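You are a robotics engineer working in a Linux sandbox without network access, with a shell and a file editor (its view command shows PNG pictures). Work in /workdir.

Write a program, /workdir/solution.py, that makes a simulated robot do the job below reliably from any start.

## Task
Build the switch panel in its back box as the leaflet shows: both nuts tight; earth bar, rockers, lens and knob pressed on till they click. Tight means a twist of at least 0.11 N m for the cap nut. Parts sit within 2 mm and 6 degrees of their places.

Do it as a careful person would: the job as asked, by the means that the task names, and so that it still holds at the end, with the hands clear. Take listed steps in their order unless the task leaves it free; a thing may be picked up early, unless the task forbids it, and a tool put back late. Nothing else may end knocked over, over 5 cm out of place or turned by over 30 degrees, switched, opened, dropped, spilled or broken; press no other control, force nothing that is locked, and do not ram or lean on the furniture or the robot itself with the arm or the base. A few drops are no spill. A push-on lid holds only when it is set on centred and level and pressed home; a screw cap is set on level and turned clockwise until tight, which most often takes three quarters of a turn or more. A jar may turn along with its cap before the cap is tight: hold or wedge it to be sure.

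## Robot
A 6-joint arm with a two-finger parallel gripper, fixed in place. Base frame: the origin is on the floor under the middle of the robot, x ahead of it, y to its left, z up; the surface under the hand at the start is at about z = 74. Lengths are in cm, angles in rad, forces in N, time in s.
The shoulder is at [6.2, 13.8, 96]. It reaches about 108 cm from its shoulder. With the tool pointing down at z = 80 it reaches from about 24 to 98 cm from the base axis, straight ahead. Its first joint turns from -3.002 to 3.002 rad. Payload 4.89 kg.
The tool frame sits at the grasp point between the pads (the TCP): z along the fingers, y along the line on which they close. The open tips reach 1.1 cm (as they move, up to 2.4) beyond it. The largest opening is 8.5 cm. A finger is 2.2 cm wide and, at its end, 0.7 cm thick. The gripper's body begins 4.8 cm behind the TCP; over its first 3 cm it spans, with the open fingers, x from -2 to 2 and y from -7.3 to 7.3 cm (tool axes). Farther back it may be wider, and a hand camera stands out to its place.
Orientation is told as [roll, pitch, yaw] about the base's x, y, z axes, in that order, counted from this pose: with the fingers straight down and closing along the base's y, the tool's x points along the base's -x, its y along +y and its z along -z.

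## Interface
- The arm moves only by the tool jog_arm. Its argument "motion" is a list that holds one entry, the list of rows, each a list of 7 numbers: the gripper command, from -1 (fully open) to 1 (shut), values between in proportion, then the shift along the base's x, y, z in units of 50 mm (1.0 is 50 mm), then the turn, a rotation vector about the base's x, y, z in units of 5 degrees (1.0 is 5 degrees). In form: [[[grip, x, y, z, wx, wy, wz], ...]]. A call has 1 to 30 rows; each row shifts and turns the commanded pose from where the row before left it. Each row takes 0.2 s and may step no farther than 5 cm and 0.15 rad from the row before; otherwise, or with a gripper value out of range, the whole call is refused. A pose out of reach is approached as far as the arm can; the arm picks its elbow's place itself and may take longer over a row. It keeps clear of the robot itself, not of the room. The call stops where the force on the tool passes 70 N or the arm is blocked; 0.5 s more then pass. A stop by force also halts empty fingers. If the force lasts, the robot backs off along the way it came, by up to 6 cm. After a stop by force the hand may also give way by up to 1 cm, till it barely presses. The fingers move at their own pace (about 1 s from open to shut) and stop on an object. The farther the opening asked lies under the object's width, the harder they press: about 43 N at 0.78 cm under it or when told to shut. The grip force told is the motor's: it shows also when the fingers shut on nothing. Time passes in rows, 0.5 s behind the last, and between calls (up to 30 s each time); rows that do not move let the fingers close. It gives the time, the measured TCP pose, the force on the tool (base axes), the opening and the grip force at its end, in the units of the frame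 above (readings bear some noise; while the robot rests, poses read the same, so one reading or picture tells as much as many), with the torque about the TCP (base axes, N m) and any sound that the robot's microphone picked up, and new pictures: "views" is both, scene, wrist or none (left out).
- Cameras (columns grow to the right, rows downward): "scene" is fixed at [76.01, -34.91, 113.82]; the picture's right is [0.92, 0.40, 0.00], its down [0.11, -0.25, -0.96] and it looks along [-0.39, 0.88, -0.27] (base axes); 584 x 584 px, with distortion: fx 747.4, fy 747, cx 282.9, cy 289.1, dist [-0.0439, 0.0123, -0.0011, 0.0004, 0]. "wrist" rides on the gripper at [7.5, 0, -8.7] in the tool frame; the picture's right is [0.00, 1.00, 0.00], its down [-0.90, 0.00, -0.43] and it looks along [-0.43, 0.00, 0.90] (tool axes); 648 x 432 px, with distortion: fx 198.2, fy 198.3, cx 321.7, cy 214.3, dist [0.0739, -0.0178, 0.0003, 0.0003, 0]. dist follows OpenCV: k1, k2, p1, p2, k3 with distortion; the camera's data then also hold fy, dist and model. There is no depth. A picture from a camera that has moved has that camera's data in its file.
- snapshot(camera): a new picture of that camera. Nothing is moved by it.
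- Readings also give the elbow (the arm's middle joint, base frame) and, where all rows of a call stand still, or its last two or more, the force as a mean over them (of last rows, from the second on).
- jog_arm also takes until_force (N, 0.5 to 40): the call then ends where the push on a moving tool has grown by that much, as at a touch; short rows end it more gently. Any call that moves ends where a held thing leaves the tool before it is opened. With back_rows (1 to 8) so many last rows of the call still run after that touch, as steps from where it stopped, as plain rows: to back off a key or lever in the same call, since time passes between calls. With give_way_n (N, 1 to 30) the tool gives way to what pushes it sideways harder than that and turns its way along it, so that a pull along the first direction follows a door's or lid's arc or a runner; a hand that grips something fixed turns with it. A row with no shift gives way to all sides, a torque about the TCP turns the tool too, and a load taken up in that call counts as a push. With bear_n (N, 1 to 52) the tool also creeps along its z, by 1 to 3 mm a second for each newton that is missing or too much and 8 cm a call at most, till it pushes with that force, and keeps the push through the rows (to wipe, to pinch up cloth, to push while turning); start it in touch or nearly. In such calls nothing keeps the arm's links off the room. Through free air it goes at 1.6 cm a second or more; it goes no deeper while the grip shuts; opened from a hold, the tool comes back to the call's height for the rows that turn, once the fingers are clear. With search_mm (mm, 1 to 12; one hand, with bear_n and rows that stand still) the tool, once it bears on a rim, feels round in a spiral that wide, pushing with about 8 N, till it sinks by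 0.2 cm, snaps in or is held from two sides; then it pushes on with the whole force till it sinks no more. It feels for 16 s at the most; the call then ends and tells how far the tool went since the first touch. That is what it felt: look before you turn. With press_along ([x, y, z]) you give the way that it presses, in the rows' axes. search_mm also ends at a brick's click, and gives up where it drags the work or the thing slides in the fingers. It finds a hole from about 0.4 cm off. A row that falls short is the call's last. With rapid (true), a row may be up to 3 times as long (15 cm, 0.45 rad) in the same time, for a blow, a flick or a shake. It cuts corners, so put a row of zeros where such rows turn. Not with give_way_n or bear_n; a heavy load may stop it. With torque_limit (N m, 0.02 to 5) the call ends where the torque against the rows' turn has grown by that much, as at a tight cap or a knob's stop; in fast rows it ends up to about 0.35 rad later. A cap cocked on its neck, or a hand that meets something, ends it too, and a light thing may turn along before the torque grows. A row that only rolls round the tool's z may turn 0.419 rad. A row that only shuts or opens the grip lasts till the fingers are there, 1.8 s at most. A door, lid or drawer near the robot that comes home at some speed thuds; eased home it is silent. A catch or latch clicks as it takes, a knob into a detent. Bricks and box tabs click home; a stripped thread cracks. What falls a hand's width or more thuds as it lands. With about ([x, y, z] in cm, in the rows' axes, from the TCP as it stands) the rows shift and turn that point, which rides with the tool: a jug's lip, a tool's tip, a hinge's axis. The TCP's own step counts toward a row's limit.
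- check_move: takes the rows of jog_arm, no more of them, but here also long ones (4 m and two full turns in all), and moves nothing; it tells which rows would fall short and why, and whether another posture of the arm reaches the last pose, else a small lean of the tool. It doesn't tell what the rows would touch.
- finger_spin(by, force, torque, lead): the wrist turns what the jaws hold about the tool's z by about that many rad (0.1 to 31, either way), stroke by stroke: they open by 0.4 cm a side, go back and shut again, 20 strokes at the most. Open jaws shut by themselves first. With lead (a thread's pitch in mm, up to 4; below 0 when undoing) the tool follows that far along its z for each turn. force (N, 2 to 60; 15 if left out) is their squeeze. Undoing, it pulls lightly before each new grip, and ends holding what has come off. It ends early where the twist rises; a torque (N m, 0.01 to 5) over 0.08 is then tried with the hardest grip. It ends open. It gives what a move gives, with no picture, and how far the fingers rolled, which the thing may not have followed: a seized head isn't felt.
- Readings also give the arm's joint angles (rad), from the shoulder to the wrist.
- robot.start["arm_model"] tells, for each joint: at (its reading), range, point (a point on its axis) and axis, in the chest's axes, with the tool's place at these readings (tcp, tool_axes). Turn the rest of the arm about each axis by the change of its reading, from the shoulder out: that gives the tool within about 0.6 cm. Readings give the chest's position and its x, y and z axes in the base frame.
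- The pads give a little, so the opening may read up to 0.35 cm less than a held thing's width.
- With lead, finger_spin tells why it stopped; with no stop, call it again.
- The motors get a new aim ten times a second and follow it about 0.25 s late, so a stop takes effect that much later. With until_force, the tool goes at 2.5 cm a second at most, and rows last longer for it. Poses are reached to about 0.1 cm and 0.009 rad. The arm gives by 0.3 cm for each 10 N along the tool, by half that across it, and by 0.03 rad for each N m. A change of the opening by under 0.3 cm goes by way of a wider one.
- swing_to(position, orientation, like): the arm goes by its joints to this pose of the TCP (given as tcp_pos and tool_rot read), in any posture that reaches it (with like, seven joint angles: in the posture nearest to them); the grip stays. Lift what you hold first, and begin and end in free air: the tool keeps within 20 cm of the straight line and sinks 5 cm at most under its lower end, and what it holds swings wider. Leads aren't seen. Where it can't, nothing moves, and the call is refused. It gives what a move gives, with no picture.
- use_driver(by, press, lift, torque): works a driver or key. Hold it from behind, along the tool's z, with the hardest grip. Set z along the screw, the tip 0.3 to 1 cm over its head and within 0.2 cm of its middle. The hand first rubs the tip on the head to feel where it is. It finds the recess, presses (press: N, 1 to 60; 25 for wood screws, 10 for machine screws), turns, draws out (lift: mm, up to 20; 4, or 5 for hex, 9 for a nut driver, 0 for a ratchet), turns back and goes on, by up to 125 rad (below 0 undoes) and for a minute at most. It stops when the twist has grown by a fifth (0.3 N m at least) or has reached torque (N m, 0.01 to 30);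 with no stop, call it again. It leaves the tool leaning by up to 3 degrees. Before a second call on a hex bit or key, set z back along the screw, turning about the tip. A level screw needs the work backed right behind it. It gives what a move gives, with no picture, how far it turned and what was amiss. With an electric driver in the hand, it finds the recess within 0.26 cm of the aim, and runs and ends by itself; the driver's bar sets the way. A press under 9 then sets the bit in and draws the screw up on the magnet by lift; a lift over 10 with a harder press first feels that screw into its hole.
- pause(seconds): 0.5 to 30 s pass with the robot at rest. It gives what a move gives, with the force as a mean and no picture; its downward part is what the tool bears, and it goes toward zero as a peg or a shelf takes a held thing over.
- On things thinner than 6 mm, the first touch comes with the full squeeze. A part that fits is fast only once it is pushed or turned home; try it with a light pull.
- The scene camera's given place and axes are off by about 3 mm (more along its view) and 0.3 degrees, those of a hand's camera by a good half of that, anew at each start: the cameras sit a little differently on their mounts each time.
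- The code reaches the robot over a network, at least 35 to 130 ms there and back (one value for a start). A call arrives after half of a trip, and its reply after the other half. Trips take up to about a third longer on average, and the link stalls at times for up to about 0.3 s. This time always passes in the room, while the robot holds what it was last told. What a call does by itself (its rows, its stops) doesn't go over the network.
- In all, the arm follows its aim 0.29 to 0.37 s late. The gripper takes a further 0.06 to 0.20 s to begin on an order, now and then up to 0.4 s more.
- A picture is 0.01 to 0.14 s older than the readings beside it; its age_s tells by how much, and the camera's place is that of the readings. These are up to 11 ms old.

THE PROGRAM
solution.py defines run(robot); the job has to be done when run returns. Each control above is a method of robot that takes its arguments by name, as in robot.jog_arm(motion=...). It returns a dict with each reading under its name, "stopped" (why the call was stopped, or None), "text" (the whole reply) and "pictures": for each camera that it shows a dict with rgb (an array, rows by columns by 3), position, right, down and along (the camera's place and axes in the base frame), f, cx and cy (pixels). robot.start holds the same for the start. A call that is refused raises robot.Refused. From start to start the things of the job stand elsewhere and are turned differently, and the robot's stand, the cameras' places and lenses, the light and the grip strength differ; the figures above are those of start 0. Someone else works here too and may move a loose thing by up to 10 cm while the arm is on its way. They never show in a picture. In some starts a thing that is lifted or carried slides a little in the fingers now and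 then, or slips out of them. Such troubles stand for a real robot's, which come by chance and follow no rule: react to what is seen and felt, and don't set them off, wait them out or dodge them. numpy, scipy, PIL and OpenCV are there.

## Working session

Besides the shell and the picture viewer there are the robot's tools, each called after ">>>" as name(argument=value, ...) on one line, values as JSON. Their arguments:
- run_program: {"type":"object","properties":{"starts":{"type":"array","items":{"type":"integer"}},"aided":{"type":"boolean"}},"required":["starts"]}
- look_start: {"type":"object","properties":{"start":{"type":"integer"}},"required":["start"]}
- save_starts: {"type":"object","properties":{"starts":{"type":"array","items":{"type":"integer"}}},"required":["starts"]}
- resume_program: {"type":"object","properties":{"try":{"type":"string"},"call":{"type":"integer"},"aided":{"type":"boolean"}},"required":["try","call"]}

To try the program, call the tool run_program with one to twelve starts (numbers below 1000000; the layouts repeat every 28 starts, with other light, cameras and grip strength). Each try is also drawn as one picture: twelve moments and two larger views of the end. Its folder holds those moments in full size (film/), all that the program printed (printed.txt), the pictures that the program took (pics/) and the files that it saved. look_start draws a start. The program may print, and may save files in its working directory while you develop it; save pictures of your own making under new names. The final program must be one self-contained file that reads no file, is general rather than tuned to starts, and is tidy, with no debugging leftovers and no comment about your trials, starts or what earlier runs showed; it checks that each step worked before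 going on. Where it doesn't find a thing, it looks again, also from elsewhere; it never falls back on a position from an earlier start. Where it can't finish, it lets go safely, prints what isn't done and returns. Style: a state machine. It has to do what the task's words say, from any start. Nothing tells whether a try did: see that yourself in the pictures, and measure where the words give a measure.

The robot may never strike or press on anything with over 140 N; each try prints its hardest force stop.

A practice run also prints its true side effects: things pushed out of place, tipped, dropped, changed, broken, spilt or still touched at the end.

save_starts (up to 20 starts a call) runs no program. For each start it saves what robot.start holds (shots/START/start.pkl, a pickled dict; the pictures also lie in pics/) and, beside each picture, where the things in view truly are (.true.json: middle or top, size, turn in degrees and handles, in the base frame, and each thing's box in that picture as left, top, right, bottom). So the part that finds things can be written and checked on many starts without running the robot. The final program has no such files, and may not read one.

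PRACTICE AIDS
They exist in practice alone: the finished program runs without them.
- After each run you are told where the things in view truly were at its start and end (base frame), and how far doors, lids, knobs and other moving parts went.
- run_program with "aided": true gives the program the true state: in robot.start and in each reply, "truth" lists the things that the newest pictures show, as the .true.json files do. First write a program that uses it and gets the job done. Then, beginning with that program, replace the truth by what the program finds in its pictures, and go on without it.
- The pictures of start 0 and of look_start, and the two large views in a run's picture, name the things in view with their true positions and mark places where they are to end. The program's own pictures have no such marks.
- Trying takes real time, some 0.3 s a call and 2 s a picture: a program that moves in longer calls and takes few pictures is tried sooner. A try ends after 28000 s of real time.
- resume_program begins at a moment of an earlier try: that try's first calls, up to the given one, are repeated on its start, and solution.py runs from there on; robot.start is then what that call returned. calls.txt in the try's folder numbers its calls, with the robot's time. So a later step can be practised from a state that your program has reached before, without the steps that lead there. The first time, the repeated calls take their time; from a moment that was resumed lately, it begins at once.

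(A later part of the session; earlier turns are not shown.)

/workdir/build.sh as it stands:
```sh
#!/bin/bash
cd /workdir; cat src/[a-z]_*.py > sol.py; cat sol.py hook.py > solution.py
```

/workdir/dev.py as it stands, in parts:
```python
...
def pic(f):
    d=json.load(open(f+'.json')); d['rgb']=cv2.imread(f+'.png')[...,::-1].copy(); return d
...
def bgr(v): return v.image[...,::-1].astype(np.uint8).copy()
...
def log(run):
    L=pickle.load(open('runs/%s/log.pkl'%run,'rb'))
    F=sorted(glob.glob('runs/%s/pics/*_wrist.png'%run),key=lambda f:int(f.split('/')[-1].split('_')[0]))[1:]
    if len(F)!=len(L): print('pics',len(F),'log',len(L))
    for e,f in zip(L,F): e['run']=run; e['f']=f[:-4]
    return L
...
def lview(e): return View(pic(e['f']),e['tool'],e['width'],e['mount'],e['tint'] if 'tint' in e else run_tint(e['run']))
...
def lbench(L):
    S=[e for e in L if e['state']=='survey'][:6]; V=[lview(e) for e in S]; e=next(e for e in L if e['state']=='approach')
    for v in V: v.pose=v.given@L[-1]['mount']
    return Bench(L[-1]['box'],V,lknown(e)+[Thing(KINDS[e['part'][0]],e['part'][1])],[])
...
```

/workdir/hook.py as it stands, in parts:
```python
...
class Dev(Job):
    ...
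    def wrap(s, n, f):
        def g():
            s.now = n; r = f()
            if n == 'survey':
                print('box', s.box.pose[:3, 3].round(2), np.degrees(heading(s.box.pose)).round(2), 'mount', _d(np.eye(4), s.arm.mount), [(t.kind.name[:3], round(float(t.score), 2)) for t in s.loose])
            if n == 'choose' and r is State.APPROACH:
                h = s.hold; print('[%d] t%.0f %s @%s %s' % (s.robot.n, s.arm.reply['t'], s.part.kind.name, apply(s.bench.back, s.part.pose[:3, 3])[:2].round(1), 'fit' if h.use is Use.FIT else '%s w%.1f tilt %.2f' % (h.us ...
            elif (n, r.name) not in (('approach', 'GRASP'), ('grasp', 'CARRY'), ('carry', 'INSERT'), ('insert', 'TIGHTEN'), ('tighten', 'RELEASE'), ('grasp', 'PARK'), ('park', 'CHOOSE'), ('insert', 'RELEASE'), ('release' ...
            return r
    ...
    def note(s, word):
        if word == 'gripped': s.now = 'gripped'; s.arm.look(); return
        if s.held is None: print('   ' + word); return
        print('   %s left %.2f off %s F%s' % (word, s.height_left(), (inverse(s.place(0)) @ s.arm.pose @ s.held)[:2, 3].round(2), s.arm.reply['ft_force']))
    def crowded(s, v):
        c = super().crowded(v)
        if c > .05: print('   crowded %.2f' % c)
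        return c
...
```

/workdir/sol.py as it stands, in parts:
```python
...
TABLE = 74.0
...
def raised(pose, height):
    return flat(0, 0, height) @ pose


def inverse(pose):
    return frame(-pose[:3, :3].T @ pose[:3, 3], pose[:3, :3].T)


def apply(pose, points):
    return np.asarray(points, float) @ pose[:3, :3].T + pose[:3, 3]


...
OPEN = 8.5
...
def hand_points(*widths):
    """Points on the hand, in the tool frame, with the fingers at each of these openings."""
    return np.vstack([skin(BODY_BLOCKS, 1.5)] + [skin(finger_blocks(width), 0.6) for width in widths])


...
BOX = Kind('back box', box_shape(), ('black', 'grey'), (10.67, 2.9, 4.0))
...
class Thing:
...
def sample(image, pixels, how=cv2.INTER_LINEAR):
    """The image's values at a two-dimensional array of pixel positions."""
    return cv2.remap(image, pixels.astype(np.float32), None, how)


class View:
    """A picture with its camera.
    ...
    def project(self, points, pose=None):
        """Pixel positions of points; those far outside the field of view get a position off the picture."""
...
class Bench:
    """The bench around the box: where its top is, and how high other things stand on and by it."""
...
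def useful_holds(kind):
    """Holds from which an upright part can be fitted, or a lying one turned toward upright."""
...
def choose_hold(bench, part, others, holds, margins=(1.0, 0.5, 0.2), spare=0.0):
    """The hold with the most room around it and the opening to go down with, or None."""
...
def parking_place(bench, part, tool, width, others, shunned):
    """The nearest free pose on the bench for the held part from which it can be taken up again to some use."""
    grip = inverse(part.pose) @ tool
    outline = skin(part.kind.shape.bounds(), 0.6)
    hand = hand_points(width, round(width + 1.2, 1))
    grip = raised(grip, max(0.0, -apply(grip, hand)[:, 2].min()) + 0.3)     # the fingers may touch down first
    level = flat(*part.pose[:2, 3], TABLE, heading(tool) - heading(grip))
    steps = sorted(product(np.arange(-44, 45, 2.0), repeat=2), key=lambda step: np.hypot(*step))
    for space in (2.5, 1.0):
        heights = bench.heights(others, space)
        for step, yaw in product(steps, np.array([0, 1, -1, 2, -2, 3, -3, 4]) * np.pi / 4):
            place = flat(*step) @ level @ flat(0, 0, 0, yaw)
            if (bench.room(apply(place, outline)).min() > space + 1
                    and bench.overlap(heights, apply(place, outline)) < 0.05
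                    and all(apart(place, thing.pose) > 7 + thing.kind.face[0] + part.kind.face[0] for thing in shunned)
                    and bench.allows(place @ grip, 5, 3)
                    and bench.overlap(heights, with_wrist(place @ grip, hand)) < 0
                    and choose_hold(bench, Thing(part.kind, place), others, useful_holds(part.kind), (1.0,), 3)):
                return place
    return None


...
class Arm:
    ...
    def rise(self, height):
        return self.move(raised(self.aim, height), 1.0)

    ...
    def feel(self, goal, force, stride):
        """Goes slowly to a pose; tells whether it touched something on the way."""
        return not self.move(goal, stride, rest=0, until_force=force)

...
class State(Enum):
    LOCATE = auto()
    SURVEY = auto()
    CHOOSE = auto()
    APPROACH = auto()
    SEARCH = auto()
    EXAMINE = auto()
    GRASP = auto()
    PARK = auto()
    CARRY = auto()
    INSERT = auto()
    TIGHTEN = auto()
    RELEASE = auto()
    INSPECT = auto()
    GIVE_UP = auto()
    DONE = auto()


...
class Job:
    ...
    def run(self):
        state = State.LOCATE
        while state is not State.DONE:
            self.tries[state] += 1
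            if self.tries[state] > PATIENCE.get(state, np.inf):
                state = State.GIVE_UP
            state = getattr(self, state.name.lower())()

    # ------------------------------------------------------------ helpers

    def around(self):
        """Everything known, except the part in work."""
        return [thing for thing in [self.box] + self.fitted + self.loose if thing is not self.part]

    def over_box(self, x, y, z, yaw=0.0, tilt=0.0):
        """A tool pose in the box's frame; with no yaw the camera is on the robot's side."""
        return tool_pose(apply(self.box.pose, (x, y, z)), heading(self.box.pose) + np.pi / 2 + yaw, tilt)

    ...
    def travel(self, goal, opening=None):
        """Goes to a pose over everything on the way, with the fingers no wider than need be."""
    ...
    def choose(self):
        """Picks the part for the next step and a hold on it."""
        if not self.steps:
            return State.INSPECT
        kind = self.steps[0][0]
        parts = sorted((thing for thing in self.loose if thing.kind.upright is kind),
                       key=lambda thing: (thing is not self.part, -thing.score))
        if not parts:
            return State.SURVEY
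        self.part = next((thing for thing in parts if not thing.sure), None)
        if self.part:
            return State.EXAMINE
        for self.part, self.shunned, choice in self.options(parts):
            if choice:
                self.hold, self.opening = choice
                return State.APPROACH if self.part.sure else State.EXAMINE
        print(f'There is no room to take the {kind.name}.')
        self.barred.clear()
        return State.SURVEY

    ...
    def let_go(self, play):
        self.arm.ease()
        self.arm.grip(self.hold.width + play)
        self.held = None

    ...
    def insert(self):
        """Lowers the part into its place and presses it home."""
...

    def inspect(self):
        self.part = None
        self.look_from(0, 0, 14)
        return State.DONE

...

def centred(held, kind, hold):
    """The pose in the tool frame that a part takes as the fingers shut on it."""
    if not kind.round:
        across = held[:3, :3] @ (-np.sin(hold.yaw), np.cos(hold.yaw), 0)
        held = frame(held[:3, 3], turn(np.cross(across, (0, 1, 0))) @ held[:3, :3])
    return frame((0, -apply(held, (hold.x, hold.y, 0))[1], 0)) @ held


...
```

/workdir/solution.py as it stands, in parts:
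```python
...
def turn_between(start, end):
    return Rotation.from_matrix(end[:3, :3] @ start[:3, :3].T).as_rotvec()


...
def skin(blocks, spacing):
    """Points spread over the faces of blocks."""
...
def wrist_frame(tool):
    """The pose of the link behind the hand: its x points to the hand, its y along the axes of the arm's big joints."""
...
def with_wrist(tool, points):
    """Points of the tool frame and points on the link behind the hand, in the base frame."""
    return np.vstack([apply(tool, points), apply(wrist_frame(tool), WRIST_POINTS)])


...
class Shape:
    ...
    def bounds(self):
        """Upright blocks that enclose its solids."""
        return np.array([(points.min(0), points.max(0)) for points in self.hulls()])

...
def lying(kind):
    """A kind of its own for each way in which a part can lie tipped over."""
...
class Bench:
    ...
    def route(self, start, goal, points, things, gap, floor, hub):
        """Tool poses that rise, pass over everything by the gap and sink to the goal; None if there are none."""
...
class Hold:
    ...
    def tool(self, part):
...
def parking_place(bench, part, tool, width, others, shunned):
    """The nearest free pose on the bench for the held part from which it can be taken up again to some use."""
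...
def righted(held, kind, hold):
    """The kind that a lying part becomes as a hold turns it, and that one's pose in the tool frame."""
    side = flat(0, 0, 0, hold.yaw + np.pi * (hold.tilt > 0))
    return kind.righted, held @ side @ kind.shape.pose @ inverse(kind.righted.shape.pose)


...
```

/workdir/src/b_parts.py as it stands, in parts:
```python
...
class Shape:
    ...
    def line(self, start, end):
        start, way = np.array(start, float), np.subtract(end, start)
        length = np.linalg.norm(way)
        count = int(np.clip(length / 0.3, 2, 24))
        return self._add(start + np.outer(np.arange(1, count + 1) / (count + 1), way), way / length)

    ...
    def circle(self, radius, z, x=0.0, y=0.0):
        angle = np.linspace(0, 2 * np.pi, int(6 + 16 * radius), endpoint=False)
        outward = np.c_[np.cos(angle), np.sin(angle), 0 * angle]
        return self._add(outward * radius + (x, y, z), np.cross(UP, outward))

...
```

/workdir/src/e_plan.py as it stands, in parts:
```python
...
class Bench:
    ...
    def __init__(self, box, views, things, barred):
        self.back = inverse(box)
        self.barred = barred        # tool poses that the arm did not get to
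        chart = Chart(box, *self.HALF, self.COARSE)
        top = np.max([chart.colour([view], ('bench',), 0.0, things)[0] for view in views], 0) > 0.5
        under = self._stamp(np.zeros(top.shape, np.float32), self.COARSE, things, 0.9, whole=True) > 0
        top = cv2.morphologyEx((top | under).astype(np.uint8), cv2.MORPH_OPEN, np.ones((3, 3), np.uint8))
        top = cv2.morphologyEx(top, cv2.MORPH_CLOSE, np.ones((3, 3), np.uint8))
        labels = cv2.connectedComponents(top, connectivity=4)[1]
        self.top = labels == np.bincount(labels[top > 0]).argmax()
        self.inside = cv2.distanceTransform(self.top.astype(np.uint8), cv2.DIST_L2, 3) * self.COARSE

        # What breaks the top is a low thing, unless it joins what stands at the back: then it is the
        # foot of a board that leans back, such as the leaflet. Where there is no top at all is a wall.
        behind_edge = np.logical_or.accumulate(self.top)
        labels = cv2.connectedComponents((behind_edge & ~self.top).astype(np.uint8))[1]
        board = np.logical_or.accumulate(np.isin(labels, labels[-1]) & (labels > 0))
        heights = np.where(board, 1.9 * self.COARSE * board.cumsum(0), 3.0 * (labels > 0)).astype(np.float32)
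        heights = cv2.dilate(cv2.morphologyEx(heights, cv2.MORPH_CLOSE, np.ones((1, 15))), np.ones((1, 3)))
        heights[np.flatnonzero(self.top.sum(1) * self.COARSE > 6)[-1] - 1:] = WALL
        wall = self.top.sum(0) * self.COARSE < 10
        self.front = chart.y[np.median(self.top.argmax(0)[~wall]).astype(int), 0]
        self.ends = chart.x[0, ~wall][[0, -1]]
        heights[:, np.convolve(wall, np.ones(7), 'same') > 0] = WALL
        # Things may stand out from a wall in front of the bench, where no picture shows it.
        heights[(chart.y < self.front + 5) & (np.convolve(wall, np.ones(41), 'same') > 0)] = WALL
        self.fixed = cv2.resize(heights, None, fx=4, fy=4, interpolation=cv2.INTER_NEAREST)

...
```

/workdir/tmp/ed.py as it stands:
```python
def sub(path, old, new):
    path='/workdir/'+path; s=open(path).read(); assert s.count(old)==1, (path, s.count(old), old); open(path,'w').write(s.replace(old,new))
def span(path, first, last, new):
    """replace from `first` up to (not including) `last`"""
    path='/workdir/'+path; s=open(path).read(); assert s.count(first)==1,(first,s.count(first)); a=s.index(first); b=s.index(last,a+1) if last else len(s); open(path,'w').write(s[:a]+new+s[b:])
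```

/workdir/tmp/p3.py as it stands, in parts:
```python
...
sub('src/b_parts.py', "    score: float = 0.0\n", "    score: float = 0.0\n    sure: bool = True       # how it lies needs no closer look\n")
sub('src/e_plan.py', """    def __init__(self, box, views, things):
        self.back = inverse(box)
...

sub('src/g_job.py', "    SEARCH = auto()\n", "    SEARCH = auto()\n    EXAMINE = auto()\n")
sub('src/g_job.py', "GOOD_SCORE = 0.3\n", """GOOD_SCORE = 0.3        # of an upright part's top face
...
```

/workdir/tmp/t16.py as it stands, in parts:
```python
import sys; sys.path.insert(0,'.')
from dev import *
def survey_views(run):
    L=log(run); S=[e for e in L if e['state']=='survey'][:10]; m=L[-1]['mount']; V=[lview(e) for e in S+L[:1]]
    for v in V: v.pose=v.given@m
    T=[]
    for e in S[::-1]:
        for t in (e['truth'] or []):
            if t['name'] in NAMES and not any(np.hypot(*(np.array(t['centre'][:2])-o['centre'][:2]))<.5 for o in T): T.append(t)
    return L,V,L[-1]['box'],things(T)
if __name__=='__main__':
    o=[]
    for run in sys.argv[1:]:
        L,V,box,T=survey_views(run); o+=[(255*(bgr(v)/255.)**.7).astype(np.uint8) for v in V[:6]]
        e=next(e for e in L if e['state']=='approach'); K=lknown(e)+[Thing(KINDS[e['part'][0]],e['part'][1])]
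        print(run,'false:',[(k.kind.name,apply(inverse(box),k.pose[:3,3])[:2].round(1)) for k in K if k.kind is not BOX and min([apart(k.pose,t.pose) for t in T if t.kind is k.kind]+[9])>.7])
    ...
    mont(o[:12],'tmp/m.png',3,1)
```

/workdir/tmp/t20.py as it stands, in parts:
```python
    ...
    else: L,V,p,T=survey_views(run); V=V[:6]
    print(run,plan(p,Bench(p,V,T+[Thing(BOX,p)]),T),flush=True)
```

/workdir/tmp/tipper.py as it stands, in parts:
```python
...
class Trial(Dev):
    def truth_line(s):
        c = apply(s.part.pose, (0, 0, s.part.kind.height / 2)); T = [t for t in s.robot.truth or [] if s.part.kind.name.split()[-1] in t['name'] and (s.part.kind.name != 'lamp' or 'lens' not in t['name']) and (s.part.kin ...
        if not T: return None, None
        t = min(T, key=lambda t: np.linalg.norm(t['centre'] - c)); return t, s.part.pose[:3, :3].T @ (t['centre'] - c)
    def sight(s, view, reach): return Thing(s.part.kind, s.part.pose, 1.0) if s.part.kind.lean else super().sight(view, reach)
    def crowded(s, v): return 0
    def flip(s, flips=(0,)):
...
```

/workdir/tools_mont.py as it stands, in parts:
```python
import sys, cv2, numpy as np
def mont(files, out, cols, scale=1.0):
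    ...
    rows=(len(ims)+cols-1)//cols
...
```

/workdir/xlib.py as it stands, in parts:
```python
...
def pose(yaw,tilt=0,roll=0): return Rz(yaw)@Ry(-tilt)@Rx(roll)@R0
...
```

```bash
cd /workdir; cat > tmp/p4.py <<'EOF'
import sys; sys.path.insert(0,'tmp')
from ed import *
sub('src/g_job.py', """            state = getattr(self, state.name.lower())()
""", """            try:
                state = getattr(self, state.name.lower())()
            except self.robot.Refused as refusal:
                print(f'A move was refused: {refusal}')
                state = State.DONE if state is State.GIVE_UP else State.GIVE_UP
        left = ', '.join(kind.name for kind, _ in self.steps)
        print(f'Not fitted: {left}.' if left else 'The panel is built.')
""")
span('src/g_job.py', "    def inspect(self):", "def centred(", '''    def withdraw(self):
        self.part = None
        self.travel(self.over_box(0, -8, 18), OPEN)
        return State.DONE

    def give_up(self):
        """Sets down what is held and lifts the hand clear."""
        arm = self.arm
        if self.held is not None:
            arm.feel(raised(arm.aim, TABLE - arm.aim[2, 3]), 3, 0.25)
            self.let_go(1.0)
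        arm.rise(6.0)
        return State.DONE


''')
sub('src/g_job.py', "    INSPECT = auto()", "    WITHDRAW = auto()")
sub('src/g_job.py', "return State.INSPECT", "return State.WITHDRAW")
sub('src/e_plan.py', "    for space in (2.5, 1.0):\n", "    for space, useful in ((2.5, True), (1.0, True), (0.8, False)):\n")
sub('src/e_plan.py', "                    and choose_hold(bench, Thing(part.kind, place), others, useful_holds(part.kind), (1.0,), 3)):",
 "                    and (not useful or choose_hold(bench, Thing(part.kind, place), others, holds, (1.0,), 3))):")
sub('src/e_plan.py', "    hand = hand_points(width, round(width + 1.2, 1))\n", "    hand, holds = hand_points(width, round(width + 1.2, 1)), useful_holds(part.kind)\n")
sub('hook.py', "        if s.held is None: print('   ' + word); return", "        if s.held is None: print('   ' + word + (s.truth_line() if word.startswith('examined') else '')); return")
sub('hook.py', "    def crowded(s, v):", """    def truth_line(s):
        n = s.part.kind.name; c = s.part.pose[:3, 3]
        T = [t for t in s.robot.truth or [] if t['name'] == {'dimmer': 'dimmer module', 'lamp': 'lamp module', 'switch': 'switch module', 'outlet': 'outlet module', 'lens': 'lamp lens', 'knob': 'dimmer knob', 'grid': 'module grid', 'cover': 'cover plate'}.get(n, n)]
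        if not T: return ' no truth'
        t = min(T, key=lambda t: np.linalg.norm(t['centre'] - c)); return ' | true tilt %s at %s d %.1f' % (t['tilt'], apply(inverse(s.box.pose), t['centre']).round(1), np.linalg.norm((t['centre'] - c)[:2]))
    def crowded(s, v):""")
sub('hook.py', "('park', 'CHOOSE'), ", "('park', 'CHOOSE'), ('choose', 'EXAMINE'), ('examine', 'CHOOSE'), ")
sub('tmp/t20.py', "Bench(p,V,T+[Thing(BOX,p)])", "Bench(p,V,T+[Thing(BOX,p)],[])")
EOF
python3 tmp/p4.py; ./build.sh; cat tmp/t20.py; python3 -m pyflakes sol.py 2>&1 | head
```

```text
import sys; sys.path.insert(0,'.'); sys.path.insert(0,'tmp')
from t16 import *
class J(Job):
    def __init__(s,box,bench,T):
        s.steps=[(k,x) for k in LEAFLET for x in k.slots]; s.box=Thing(BOX,box); s.bench=bench; s.loose=T; s.fitted=[]; s.tries=Counter()
def plan(box,bench,T):
    j=J(box,bench,T); out=[]
    while j.steps:
        j.tries[State.CHOOSE]+=1; t0=time.time()
        if j.choose() is not State.APPROACH: out.append('FAIL %s %s'%(j.steps[0][0].name,[apply(bench.back,t.pose[:3,3])[:2].round(1) for t in j.loose if t.kind is j.steps[0][0]])); k=j.steps.pop(0); j.loose=[t for t in j.loose if t.kind is not k[0]]; j.steps=[x for x in j.steps if x[0] is not k[0]]; continue
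        if j.hold.use is Use.FIT:
            j.loose.remove(j.part); j.part.pose=j.place(j.part.kind.seat); j.fitted.append(j.part); j.steps.pop(0); j.tries.clear()
        else:
            held=inverse(j.hold.tool(j.part.pose))@j.part.pose; pl=parking_place(bench,j.part,j.hold.tool(j.part.pose),j.hold.width,j.around(),j.shunned)
            out.append('%s%s t%.2f->%s %.0fs'%(j.part.kind.name[:4],apply(bench.back,j.part.pose[:3,3])[:2].round(0),j.hold.tilt,None if pl is None else apply(bench.back,pl[:3,3])[:2].round(0),time.time()-t0))
            if pl is None: break
            j.part.pose=pl
    return out
if __name__=='__main__':
  for run in sys.argv[1:]:
    if run.isdigit():
        s=int(run); p,m=pickle.load(open('tmp/B.pkl','rb'))[s]; V=[view(f,s,mount=m) for f in survey_files(s)[:7]]; T=truth(s)
    else: L,V,p,T=survey_views(run); V=V[:6]
    print(run,plan(p,Bench(p,V,T+[Thing(BOX,p)],[]),T),flush=True)
python3.13: No module named pyflakes
```

```bash
cd /workdir; sed -i 's/s.tries=Counter()$/s.tries=Counter(); s.part=None; s.barred=[]/' tmp/t20.py; (time python3 tmp/t20.py 2 3 5 8 14 15 > tmp/o1 2>&1 &  python3 tmp/t20.py 19 20 22 23 25 26 012_start35 012_start44 012_start55 > tmp/o2 2>&1; wait); cat tmp/o1 tmp/o2 | cut -c1-330
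```

```text
2 []
3 ['swit[-38.   5.] t0.26->[-31.   6.] 0s', 'cap [-5. -5.] t0.52->[-5. -8.] 3s']
5 ['swit[-32.  17.] t0.52->[-27.   5.] 1s', 'dimm[-24.  12.] t0.26->[-24.   6.] 0s']
8 ['swit[-32.  17.] t0.52->[-27.   5.] 1s']
14 ['cove[-1.  9.] t0.00->[  4. -11.] 1s']
15 ['swit[-25.  20.] t0.52->[-24.  13.] 0s', 'dimm[-33. -13.] t-0.26->[-32. -12.] 0s']
19 ['swit[-20.  11.] t0.26->[-19.   6.] 0s', 'outl[-37.  -1.] t0.00->[-34.  -4.] 0s', 'lamp[-27.  18.] t0.52->[-20.   6.] 1s', 'cove[0. 9.] t0.00->[-21.  -1.] 2s']
20 ['swit[-27.  15.] t0.26->[-31.   3.] 1s']
22 ['cove[-5.  9.] t0.00->[-19.   1.] 1s', 'cap [29. 15.] t0.26->[30.  8.] 1s']
There is no room to take the dimmer.
23 ['FAIL dimmer [array([-36.9, -15.7])]', 'lamp[-21.  11.] t0.26->[-21.   3.] 0s', 'cap [4. 6.] t0.00->[4. 8.] 1s']
25 ['outl[-29.  13.] t0.26->[-26.   5.] 0s']
26 ['rock[28. -6.] t0.00->[26. -6.] 0s']
012_start35 ['swit[-28.   8.] t0.26->[-24.   1.] 0s', 'lamp[-19.   8.] t0.26->[-17.   3.] 0s']
012_start44 ['swit[-30. -17.] t0.00->[-30. -12.] 0s', 'cove[2. 9.] t0.00->[-19.  -1.] 2s']
012_start55 ['swit[-36.  -9.] t0.26->[-35.  -8.] 0s', 'outl[-17.   7.] t0.26->[-17.   1.] 0s', 'cove[3. 9.] t0.00->[-20.   1.] 2s', 'rock[17.  1.] t0.00->[20.  4.] 0s']
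real	0m20.711s
user	0m19.444s
sys	0m0.601s
```

```bash
cd /workdir; grep -v "^ *$" runs/011_start51/printed.txt | grep -n -i -A3 "dimmer" | cut -c1-150 | head -20; grep -h -B2 -A1 "something outside" runs/017_start61/printed.txt runs/017_start41/printed.txt | cut -c1-200; python3 - <<'EOF'
from dev import *
o=[]
for r in ('011_start51','017_start61','017_start41','012_start44'):
    L=log(r); o.append(cv2.imread(sorted(glob.glob('runs/%s/pics/*_scene.png'%r))[0])[:432,:584]); 
    o.append(bgr(lview(L[1]))[:,:584])
mont(o,'tmp/m.png',4,.7)
EOF
```

```text
45:[151] t369 dimmer @[-36.6 -16. ] MOVE w2.5 tilt 0.00 4.1
46-  [161] grasp -> PARK
47-  [165] park -> CHOOSE
48:[165] t399 dimmer @[-35.2 -14.7] fit 5.4
49-   held w3.81 [ 0.03 -0.02  0.  ]  0.83
50-   over left 3.10 off [0.03 0.07] F[-0.1, -0.4, -0.1]
51-   touch left 1.59 off [-0.01  0.07] F[0.2, 0.2, 0.3]
   [108] RIGHT w4.44 tilt 0.71 got 4.41 -> lean 180 true tilt 180 d[ 0.09 -0.05  0.  ] yaw 179
   [132] RIGHT w4.44 tilt 0.71 got 4.41 -> lean 90 true tilt 83 d[-0.14 -0.02 -0.06] yaw -0
   [156] RIGHT w4.44 tilt 0.71 got 4.38   [166] stopped in row 22: the arm was blocked (hand on something outside) F[-0.5, 1.0, -0.2] w4.38 ['heard: thud']
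  [166] park -> PARK
--
 -> lean 180 true tilt 180 d[-0.19 -0.23  0.05] yaw 0
   [268] RIGHT w4.44 tilt 0.71 got 4.35 -> lean 90 true tilt 90 d[-0.19 -0.02 -0.06] yaw 180
   [294] RIGHT w4.44 tilt 0.71 got 4.40   [305] stopped in row 22: the arm was blocked (hand on something outside) F[-0.5, -0.1, 0.1] w4.40 ['heard: thud']
  [305] park -> PARK
```

View /workdir/tmp/m.png

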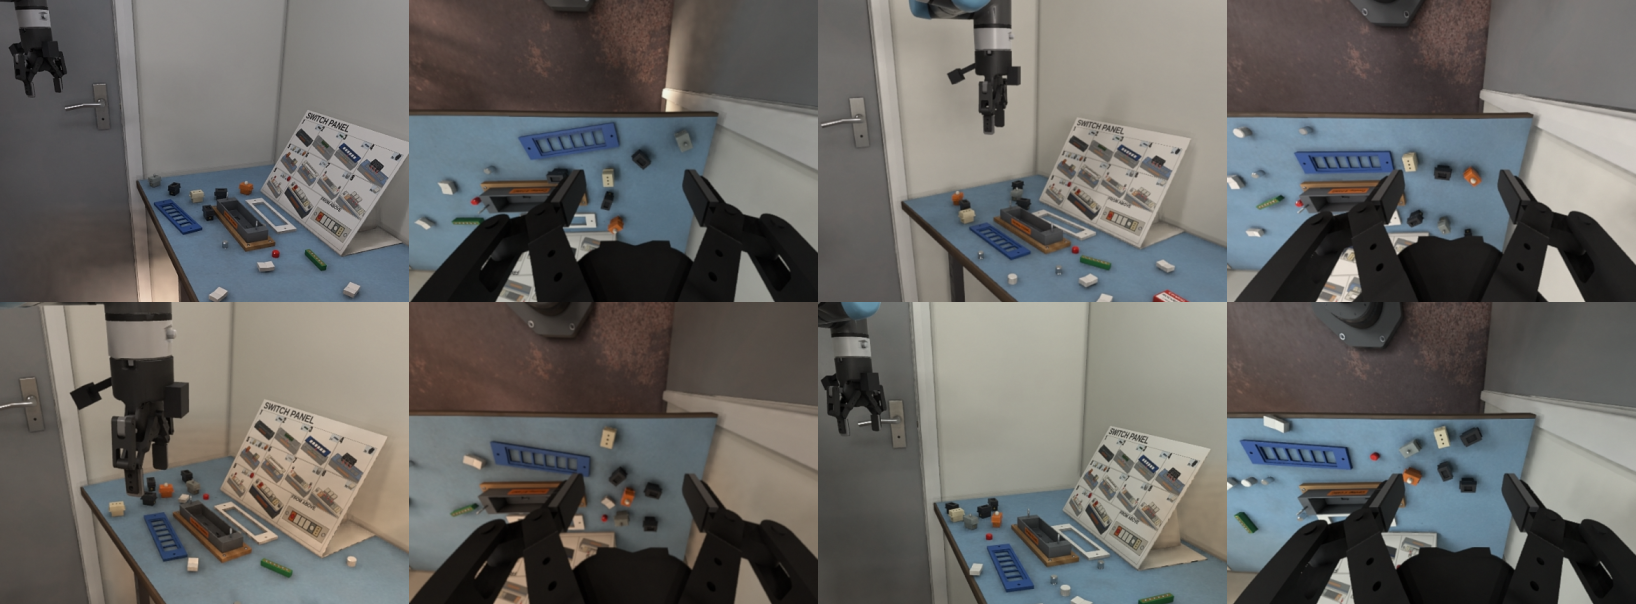

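```bash
cd /workdir; ls runs/017_start61 | head -20; sed -n '166,168p' runs/017_start61/calls.txt | cut -c1-400; ls tmp/*.py | tr '\n' ' '; cat tmp/t25.py
```

```text
calls.txt
film
film.png
log.pkl
pics
printed.txt
solution.py
166 474.6 s jog_arm
tmp/b1.py tmp/b2.py tmp/b3.py tmp/col.py tmp/crop.py tmp/ed.py tmp/exp1.py tmp/lay.py tmp/leaf.py tmp/mos.py tmp/p1.py tmp/p2.py tmp/p3.py tmp/p4.py tmp/pfit.py tmp/rec.py tmp/rec2.py tmp/rec3.py tmp/show.py tmp/t1.py tmp/t10.py tmp/t11.py tmp/t12.py tmp/t13.py tmp/t14.py tmp/t15.py tmp/t16.py tmp/t17.py tmp/t18.py tmp/t19.py tmp/t2.py tmp/t20.py tmp/t21.py tmp/t22.py tmp/t23.py tmp/t24.py tmp/t25.py tmp/t3.py tmp/t4.py tmp/t5.py tmp/t6.py tmp/t7.py tmp/t8.py tmp/t9.py tmp/tipdata.py tmp/tipper.py tmp/x2.py import sys; sys.path.insert(0,'.')
from dev import *
for run,n in (('017_start70',205),('017_start64',252),('017_start58',293)):
    L=log(run); b=lbench(L); e=[e for e in L if e['n']<=n][-1]; T=e['tool']; B=b.back
    print(run,e['n'],e['state'],(B@T)[:3,3].round(1),(B@T)[:3,0].round(2),np.round(posture(T),2),'part',apply(B,e['part'][1][:3,3]).round(1),b.ends,b.front)
    for d in (0,2): 
        T2=raised(T,d); print('  ',d,b.overlap(b.heights(lknown(e),1.2),with_wrist(T2,hand_points(OPEN))).round(1),np.round(posture(T2),2))
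```

```bash
cd /workdir; python3 - <<'EOF'
from dev import *
o=[]
for r in ('011_start51','017_start61','012_start44'):
    L=log(r); box=L[-1]['box']; b=lbench(L); print(r,b.ends,b.front)
    sv=View(pic(sorted(glob.glob('runs/%s/pics/*_scene.png'%r))[0][:-4]))
    vv,zz=np.meshgrid(np.arange(-50,10,.15),np.arange(50,-10,-.15))
    for v in (sv,):
        P=apply(box,np.dstack([np.full(vv.shape,b.ends[0]),vv,zz])); im=sample(v.image,v.project(P))[...,::-1].astype(np.uint8).copy()
        for t in range(-50,10,10): cv2.line(im,(int((t+50)/.15),0),(int((t+50)/.15),400),(0,0,255),1); cv2.putText(im,str(t),(int((t+50)/.15)+2,12),0,.4,(0,255,255))
        for t in range(0,50,10): cv2.line(im,(0,int((50-t)/.15)),(400,int((50-t)/.15)),(0,0,255),1); cv2.putText(im,str(t),(2,int((50-t)/.15)-2),0,.4,(0,255,255))
        o.append(im)
    v=lview(L[1]); im=cv2.resize(bgr(v),None,fx=2,fy=2)
    for du,dv,col in ((0,0,(0,0,255)),(2,0,(0,255,0)),(0,-5,(255,0,0)),(2,-5,(255,255,0))):
        for z in np.arange(-70,25,1.): 
            q=v.project(apply(box,(b.ends[0]+du,b.front+dv,z)))*2; cv2.circle(im,tuple(q.astype(int).tolist()),1,col,-1)
    o.append(im[:400,700:1100+100][:, -400:])
mont(o,'tmp/m.png',4,1)
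EOF
```

```text
011_start51 [-44.   63.6] -20.400000000000084
017_start61 [-44.   63.6] -20.400000000000084
012_start44 [-44.   63.6] -20.400000000000084
```

View /workdir/tmp/m.png

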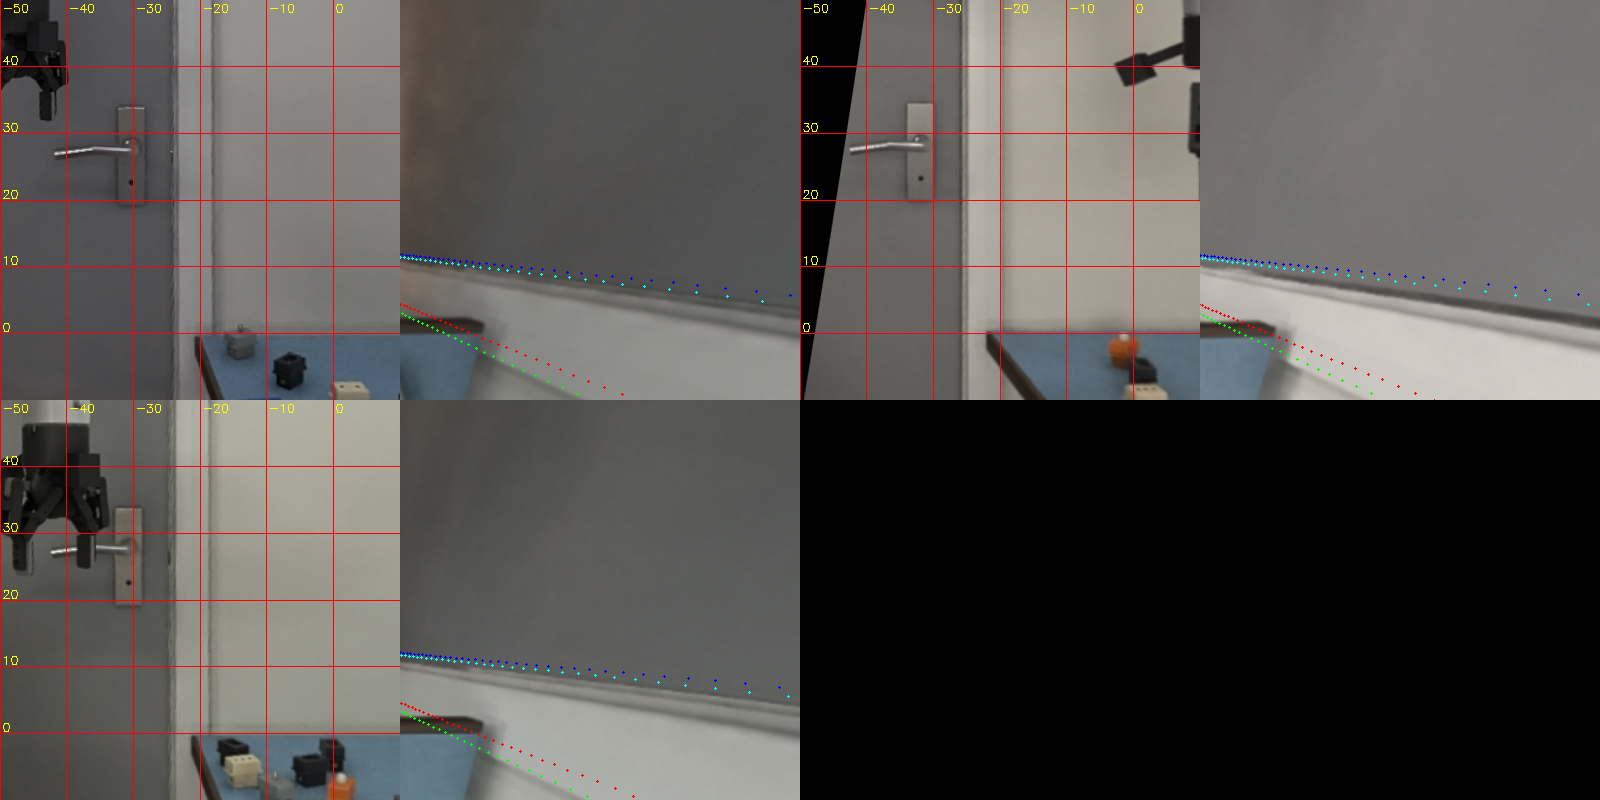

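```bash
cd /workdir; python3 - <<'EOF'
from dev import *
import importlib.util,sys
for run,n in (('017_start61',166),('017_start41',305)):
    sp=importlib.util.spec_from_file_location('old','runs/%s/solution.py'%run); O=importlib.util.module_from_spec(sp); sys.modules['old']=O; sp.loader.exec_module(O)
    L=log(run); e=[e for e in L if e['n']<=n and e['state']=='gripped'][-1]
    K={k.name:k for k in O.LEAFLET+(O.BOX,)}
    vk=lambda n,i: K[n] if i is None else O.lying(K[n])[i]
    known=[O.Thing(vk(nm,i),p) for (nm,p),i in zip(e['known'],e['lies'])]
    S=[x for x in L if x['state']=='survey'][:6]; V=[lview(x) for x in S]
    for v in V: v.pose=v.given@L[-1]['mount']
    e0=next(x for x in L if x['state']=='approach')
    b=O.Bench(L[-1]['box'],V,[O.Thing(K[nm],p) for nm,p in e0['known']]+[O.Thing(K[e0['part'][0]],e0['part'][1])])
    k=vk(e['part'][0],e['lie']); B=b.back; T=e['tool']
    print(run,e['n'],k.name,k.lean,'tool',(B@T)[:3,3].round(1),(B@T)[:3,2].round(2))
    for h in O.useful_holds(k):
        if np.linalg.norm(turn_between(h.tool(e['part'][1]),T))<.2: break
    k2,held=O.righted(e['held'],k,h); part=O.Thing(k2,T@held)
    pl=O.parking_place(b,part,T,h.width,known,[]); goal=raised(pl@inverse(held),1.6)
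    pts=np.vstack([O.hand_points(h.width),apply(held,O.skin(k2.shape.bounds(),.6))])
    path=b.route(T,goal,pts,known,1.0,4.4,apply(L[-1]['box'],(0,-12,12)))
    for i in range(15,min(len(path),26)):
        W=apply(B,with_wrist(path[i],hand_points(h.width))); j=W[:,0].argmin(); print('  ',i+1,(B@path[i])[:3,3].round(1),(B@path[i])[:3,2].round(2),'min u',W[j].round(1),'wrist',apply(B,wrist_frame(path[i])[:3,3]).round(1))
EOF
```

```text
017_start61 165 switch 1.5707963267948966 tool [-30.4 -13.7   2.6] [-0.17 -0.63 -0.76]
   16 [-32.  -15.4   9.2] [ 0.08  0.32 -0.94] min u [-39.6 -17.4  16.6] wrist [-34.  -23.2  32. ]
   17 [-32.2 -15.6   9.2] [ 0.11  0.44 -0.89] min u [-40.1 -31.3  34.7] wrist [-34.9 -26.2  30.7]
   18 [-32.4 -15.8   9.1] [ 0.14  0.55 -0.83] min u [-41.2 -34.6  32.1] wrist [-35.8 -29.1  29. ]
   19 [-32.6 -16.1   8.9] [ 0.17  0.65 -0.75] min u [-42.1 -37.5  29.1] wrist [-36.6 -31.7  26.9]
   20 [-32.8 -16.3   8.7] [ 0.19  0.73 -0.65] min u [-42.9 -40.1  25.7] wrist [-37.4 -34.   24.4]
   21 [-32.8 -16.3   8.7] [ 0.19  0.73 -0.65] min u [-42.9 -40.1  25.7] wrist [-37.4 -34.   24.4]
   22 [-32.8 -16.3   7.8] [ 0.19  0.73 -0.65] min u [-42.9 -40.1  24.8] wrist [-37.4 -34.   23.6]
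   23 [-32.8 -16.3   7. ] [ 0.19  0.73 -0.65] min u [-42.9 -40.1  24. ] wrist [-37.4 -34.   22.8]
   24 [-32.8 -16.3   6.1] [ 0.19  0.73 -0.65] min u [-42.9 -40.1  23.1] wrist [-37.4 -34.   21.9]
   25 [-32.8 -16.3   5.3] [ 0.19  0.73 -0.65] min u [-42.9 -40.1  22.3] wrist [-37.4 -34.   21.1]
   26 [-32.8 -16.3   4.4] [ 0.19  0.73 -0.65] min u [-42.9 -40.1  21.4] wrist [-37.4 -34.   20.2]
017_start41 304 lamp 1.5707963267948966 tool [-29.9 -13.6   2.5] [-0.21 -0.61 -0.76]
   16 [-30.9 -14.5   9.5] [ 0.11  0.32 -0.94] min u [-38.9 -26.3  37. ] wrist [-33.5 -22.2  32.3]
   17 [-31.  -14.6   9.5] [ 0.15  0.43 -0.89] min u [-40.2 -29.7  34.9] wrist [-34.6 -25.1  31. ]
   18 [-31.1 -14.8   9.4] [ 0.18  0.54 -0.82] min u [-41.3 -32.9  32.4] wrist [-35.6 -27.7  29.4]
   19 [-31.3 -14.9   9.3] [ 0.22  0.63 -0.74] min u [-42.3 -35.7  29.4] wrist [-36.5 -30.2  27.3]
   20 [-31.4 -15.    9.1] [ 0.25  0.72 -0.65] min u [-43.3 -38.1  26. ] wrist [-37.3 -32.4  24.8]
   21 [-31.4 -15.    9.1] [ 0.25  0.72 -0.65] min u [-43.3 -38.1  26. ] wrist [-37.3 -32.4  24.8]
   22 [-31.4 -15.    8.2] [ 0.25  0.72 -0.65] min u [-43.3 -38.1  25.1] wrist [-37.3 -32.4  23.9]
   23 [-31.4 -15.    7.4] [ 0.25  0.72 -0.65] min u [-43.3 -38.1  24.3] wrist [-37.3 -32.4  23.1]
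   24 [-31.4 -15.    6.5] [ 0.25  0.72 -0.65] min u [-43.3 -38.1  23.4] wrist [-37.3 -32.4  22.2]
   25 [-31.4 -15.    5.7] [ 0.25  0.72 -0.65] min u [-43.3 -38.1  22.6] wrist [-37.3 -32.4  21.4]
   26 [-31.4 -15.    4.8] [ 0.25  0.72 -0.65] min u [-43.3 -38.1  21.7] wrist [-37.3 -32.4  20.5]
```

```bash
cd /workdir; sed -i 's/heights\[(chart.y < self.front + 5) &/heights[(chart.y < self.front - 5) \&/' src/e_plan.py; ./build.sh; python3 tmp/t20.py 23 15 012_start44 | cut -c1-300
```

```text
23 ['dimm[-37. -16.] t0.26->[-36. -14.] 0s', 'lamp[-21.  11.] t0.26->[-21.   3.] 0s', 'cap [4. 6.] t0.00->[4. 8.] 1s']
15 ['swit[-25.  20.] t0.52->[-24.  13.] 0s']
012_start44 ['cove[2. 9.] t0.00->[-19.  -1.] 2s']
```

>>> run_program(starts=[35,44,55,58,59,61,64,70,71,75,76,78], aided=true)

```text
start 35: the program ran to its end; ended at 1203 s after 415 calls; force stops 0; side effects: none; picture: runs/018_start35/film.png
truly, at the start (base frame, cm): module grid middle [45.0, 56.9, 74.4], turned -42.0 degrees; lamp module middle [45.6, 83.1, 76.1], turned -75.0 degrees; switch module middle [34.2, 75.0, 75.7], turned 157.0 degrees; switch module middle [39.1, 89.8, 75.7], turned -52.0 degrees; switch module middle [25.0, 73.8, 75.7], turned -59.0 degrees; dimmer module middle [29.0, 79.1, 76.2], turned -16.0 degrees; outlet module middle [32.3, 67.5, 75.7], turned -53.0 degrees; cover plate middle [60.3, 71.5, 74.4], turned -46.0 degrees; earth bar middle [77.1, 41.6, 74.7], turned -150.0 degrees; cap nut middle [72.2, 43.6, 74.8], turned 177.0 degrees; cap nut middle [55.1, 42.7, 74.8], turned -61.0 degrees; rocker middle [71.9, 52.5, 74.7], turned 171.0 degrees; rocker middle [70.0, 36.6, 74.7], turned -121.0 degrees; rocker middle [65.6, 49.5, 74.7], turned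 76.0 degrees; lamp lens middle [33.8, 56.3, 74.6], turned -81.0 degrees; dimmer knob middle [46.6, 46.3, 74.7], turned 127.0 degrees
truly, at the end (base frame, cm): module grid middle [53.4, 64.8, 78.4], turned -45.0 degrees; lamp module middle [48.8, 69.4, 78.8], turned -45.0 degrees; switch module middle [52.5, 65.6, 78.4], turned -45.0 degrees; switch module middle [54.3, 63.8, 78.4], turned 135.0 degrees; switch module middle [50.6, 67.5, 78.4], turned -45.0 degrees; dimmer module middle [56.1, 62.0, 78.9], turned 135.0 degrees; outlet module middle [58.0, 60.1, 78.4], turned 135.0 degrees; cover plate middle [53.4, 64.7, 79.2], turned 135.0 degrees; cap nut middle [60.1, 58.0, 80.4], turned 80.0 degrees; cap nut middle [46.6, 71.6, 80.4], turned 27.0 degrees; rocker middle [50.6, 67.5, 80.4], turned -45.0 degrees; rocker middle [54.3, 63.8, 80.4], turned 135.0 degrees; rocker middle [52.5, 65.6, 80.4], turned 135.0 degrees; lamp lens middle [48.8, 69.4, 80.8], turned 9.0 degrees; dimmer knob middle [56.1, 62.0, 80.9], turned 52.0 degrees; back box middle [53.3, 64.8, 77.4], turned -45.0 degrees
 [413] choose -> WITHDRAW
  [415] withdraw -> DONE
The panel is built.
                                                                                                                                                                                                                                                                                                                                                                                                                                                                                                                                                                                                                                                                                                                                                                                                                                                                                                                                                                                                                                                                                                                                                                                                                                                       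                                                                                                                                                                                                                                                                                                                                                                                                                                                                                                                                                                                                                                                                                                                                                                                                                                                                                                                                                                                                                                                                                                                                                                                                                                         
calls 415 real 1799 cpu 121

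start 44: the program ran to its end; ended at 1215 s after 413 calls; force stops 0; side effects: none; picture: runs/018_start44/film.png
truly, at the start (base frame, cm): module grid middle [30.1, 49.4, 74.4], turned -50.0 degrees; lamp module middle [15.8, 71.0, 76.1], turned 17.0 degrees; switch module middle [7.9, 82.9, 75.7], turned 44.0 degrees; switch module middle [8.9, 75.9, 75.7], turned 156.0 degrees; switch module middle [-1.5, 73.7, 75.7], turned -107.0 degrees; dimmer module middle [9.9, 66.1, 76.2], turned -107.0 degrees; outlet module middle [3.0, 69.4, 75.7], turned 149.0 degrees; cover plate middle [40.2, 69.8, 74.4], turned 135.0 degrees; earth bar middle [62.3, 47.6, 74.7], turned 45.0 degrees; cap nut middle [49.1, 58.0, 74.8], turned -139.0 degrees; cap nut middle [42.0, 47.1, 74.8], turned 118.0 degrees; rocker middle [42.7, 34.9, 74.7], turned 122.0 degrees; rocker middle [49.8, 40.4, 74.7], turned 73.0 degrees; rocker middle [25.2, 43.8, 74.7], turned -162.0 degrees; lamp lens middle [18.4, 61.6, 74.6], turned -157.0 degrees; dimmer knob middle [45.5, 44.0, 74.7], turned 59.0 degrees
truly, at the end (base frame, cm): module grid middle [32.2, 64.7, 78.4], turned -45.0 degrees; lamp module middle [27.6, 69.4, 78.8], turned 135.0 degrees; switch module middle [29.5, 67.6, 78.4], turned 135.0 degrees; switch module middle [33.1, 63.8, 78.4], turned 135.0 degrees; switch module middle [31.3, 65.7, 78.4], turned -45.0 degrees; dimmer module middle [34.9, 62.0, 78.9], turned -45.0 degrees; outlet module middle [36.7, 60.2, 78.4], turned 135.0 degrees; cover plate middle [32.2, 64.8, 79.2], turned 135.0 degrees; cap nut middle [25.4, 71.6, 80.4], turned -74.0 degrees; cap nut middle [38.9, 58.0, 80.4], turned -111.0 degrees; rocker middle [29.5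, 67.6, 80.4], turned -45.0 degrees; rocker middle [31.3, 65.7, 80.4], turned 135.0 degrees; rocker middle [33.1, 63.8, 80.4], turned -45.0 degrees; lamp lens middle [27.6, 69.4, 80.8], turned -82.0 degrees; dimmer knob middle [34.9, 62.0, 80.9], turned 165.0 degrees; back box middle [32.2, 64.8, 77.4], turned -45.0 degrees
 [411] choose -> WITHDRAW
  [413] withdraw -> DONE
The panel is built.
                                                                                                                                                                                                                                                                                                                                                                                                                                                                                                                                                                                                                                                                                                                                                                                                                                                                                                                                                                                                                                                                                                                                                                                                                                                                                                                                                                                                                                                                                                                                                                                                                                                                                                                                                                                                                                                                                                                                                                                                                                                                                   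                                                                                                                                                                                                                                                                                                                                                                                                             
calls 413 real 1804 cpu 115

start 55: the program ran to its end; ended at 1306 s after 443 calls; force stops 0; side effects: none; picture: runs/018_start55/film.png
truly, at the start (base frame, cm): module grid middle [44.3, 60.5, 74.4], turned -45.0 degrees; lamp module middle [33.1, 85.8, 76.1], turned -112.0 degrees; switch module middle [30.0, 76.7, 75.7], turned -159.0 degrees; switch module middle [17.7, 86.9, 75.7], turned -27.0 degrees; switch module middle [22.9, 80.5, 75.7], turned 136.0 degrees; dimmer module middle [27.4, 69.4, 76.2], turned -83.0 degrees; outlet module middle [42.9, 85.1, 75.7], turned 53.0 degrees; cover plate middle [58.6, 72.6, 74.4], turned -45.0 degrees; earth bar middle [67.8, 37.4, 74.7], turned 73.0 degrees; cap nut middle [35.4, 58.3, 74.8], turned 88.0 degrees; cap nut middle [70.9, 62.9, 74.8], turned -147.0 degrees; rocker middle [62.7, 56.5, 74.7], turned 128.0 degrees; rocker middle [60.0, 41.7, 74.7], turned -150.0 degrees; rocker middle [72.0, 49.2, 74.7], turned 90.0 degrees; lamp lens middle [59.5, 53.0, 74.6], turned -114.0 degrees; dimmer knob middle [75.9, 59.2, 74.7], turned -46.0 degrees
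truly, at the end (base frame, cm): module grid middle [49.9, 68.2, 78.4], turned -45.0 degrees; lamp module middle [45.3, 72.8, 78.8], turned -45.0 degrees; switch module middle [47.1, 71.0, 78.4], turned -45.0 degrees; switch module middle [50.8, 67.2, 78.4], turned 135.0 degrees; switch module middle [49.0, 69.1, 78.4], turned 135.0 degrees; dimmer module middle [52.6, 65.5, 78.9], turned -45.0 degrees; outlet module middle [54.5, 63.6, 78.4], turned -45.0 degrees; cover plate middle [49.9, 68.2, 79.2], turned -45.0 degrees; cap nut middle [56.6, 61.4, 80.4], turned -90.0 degrees; cap nut middle [43.1, 75.0, 80.4], turned -57.0 degrees; rocker middle [50.8, 67.2, 80.4], turned -45.0 degrees; rocker middle [47.1, 71.0, 80.4], turned -45.0 degrees; rocker middle [49.0, 69.1, 80.4], turned 135.0 degrees; lamp lens middle [45.3, 72.8, 80.8], turned -9.0 degrees; dimmer knob middle [52.6, 65.5, 80.9], turned 59.0 degrees; back box middle [49.9, 68.2, 77.4], turned -45.0 degrees
 [441] choose -> WITHDRAW
  [443] withdraw -> DONE
The panel is built.
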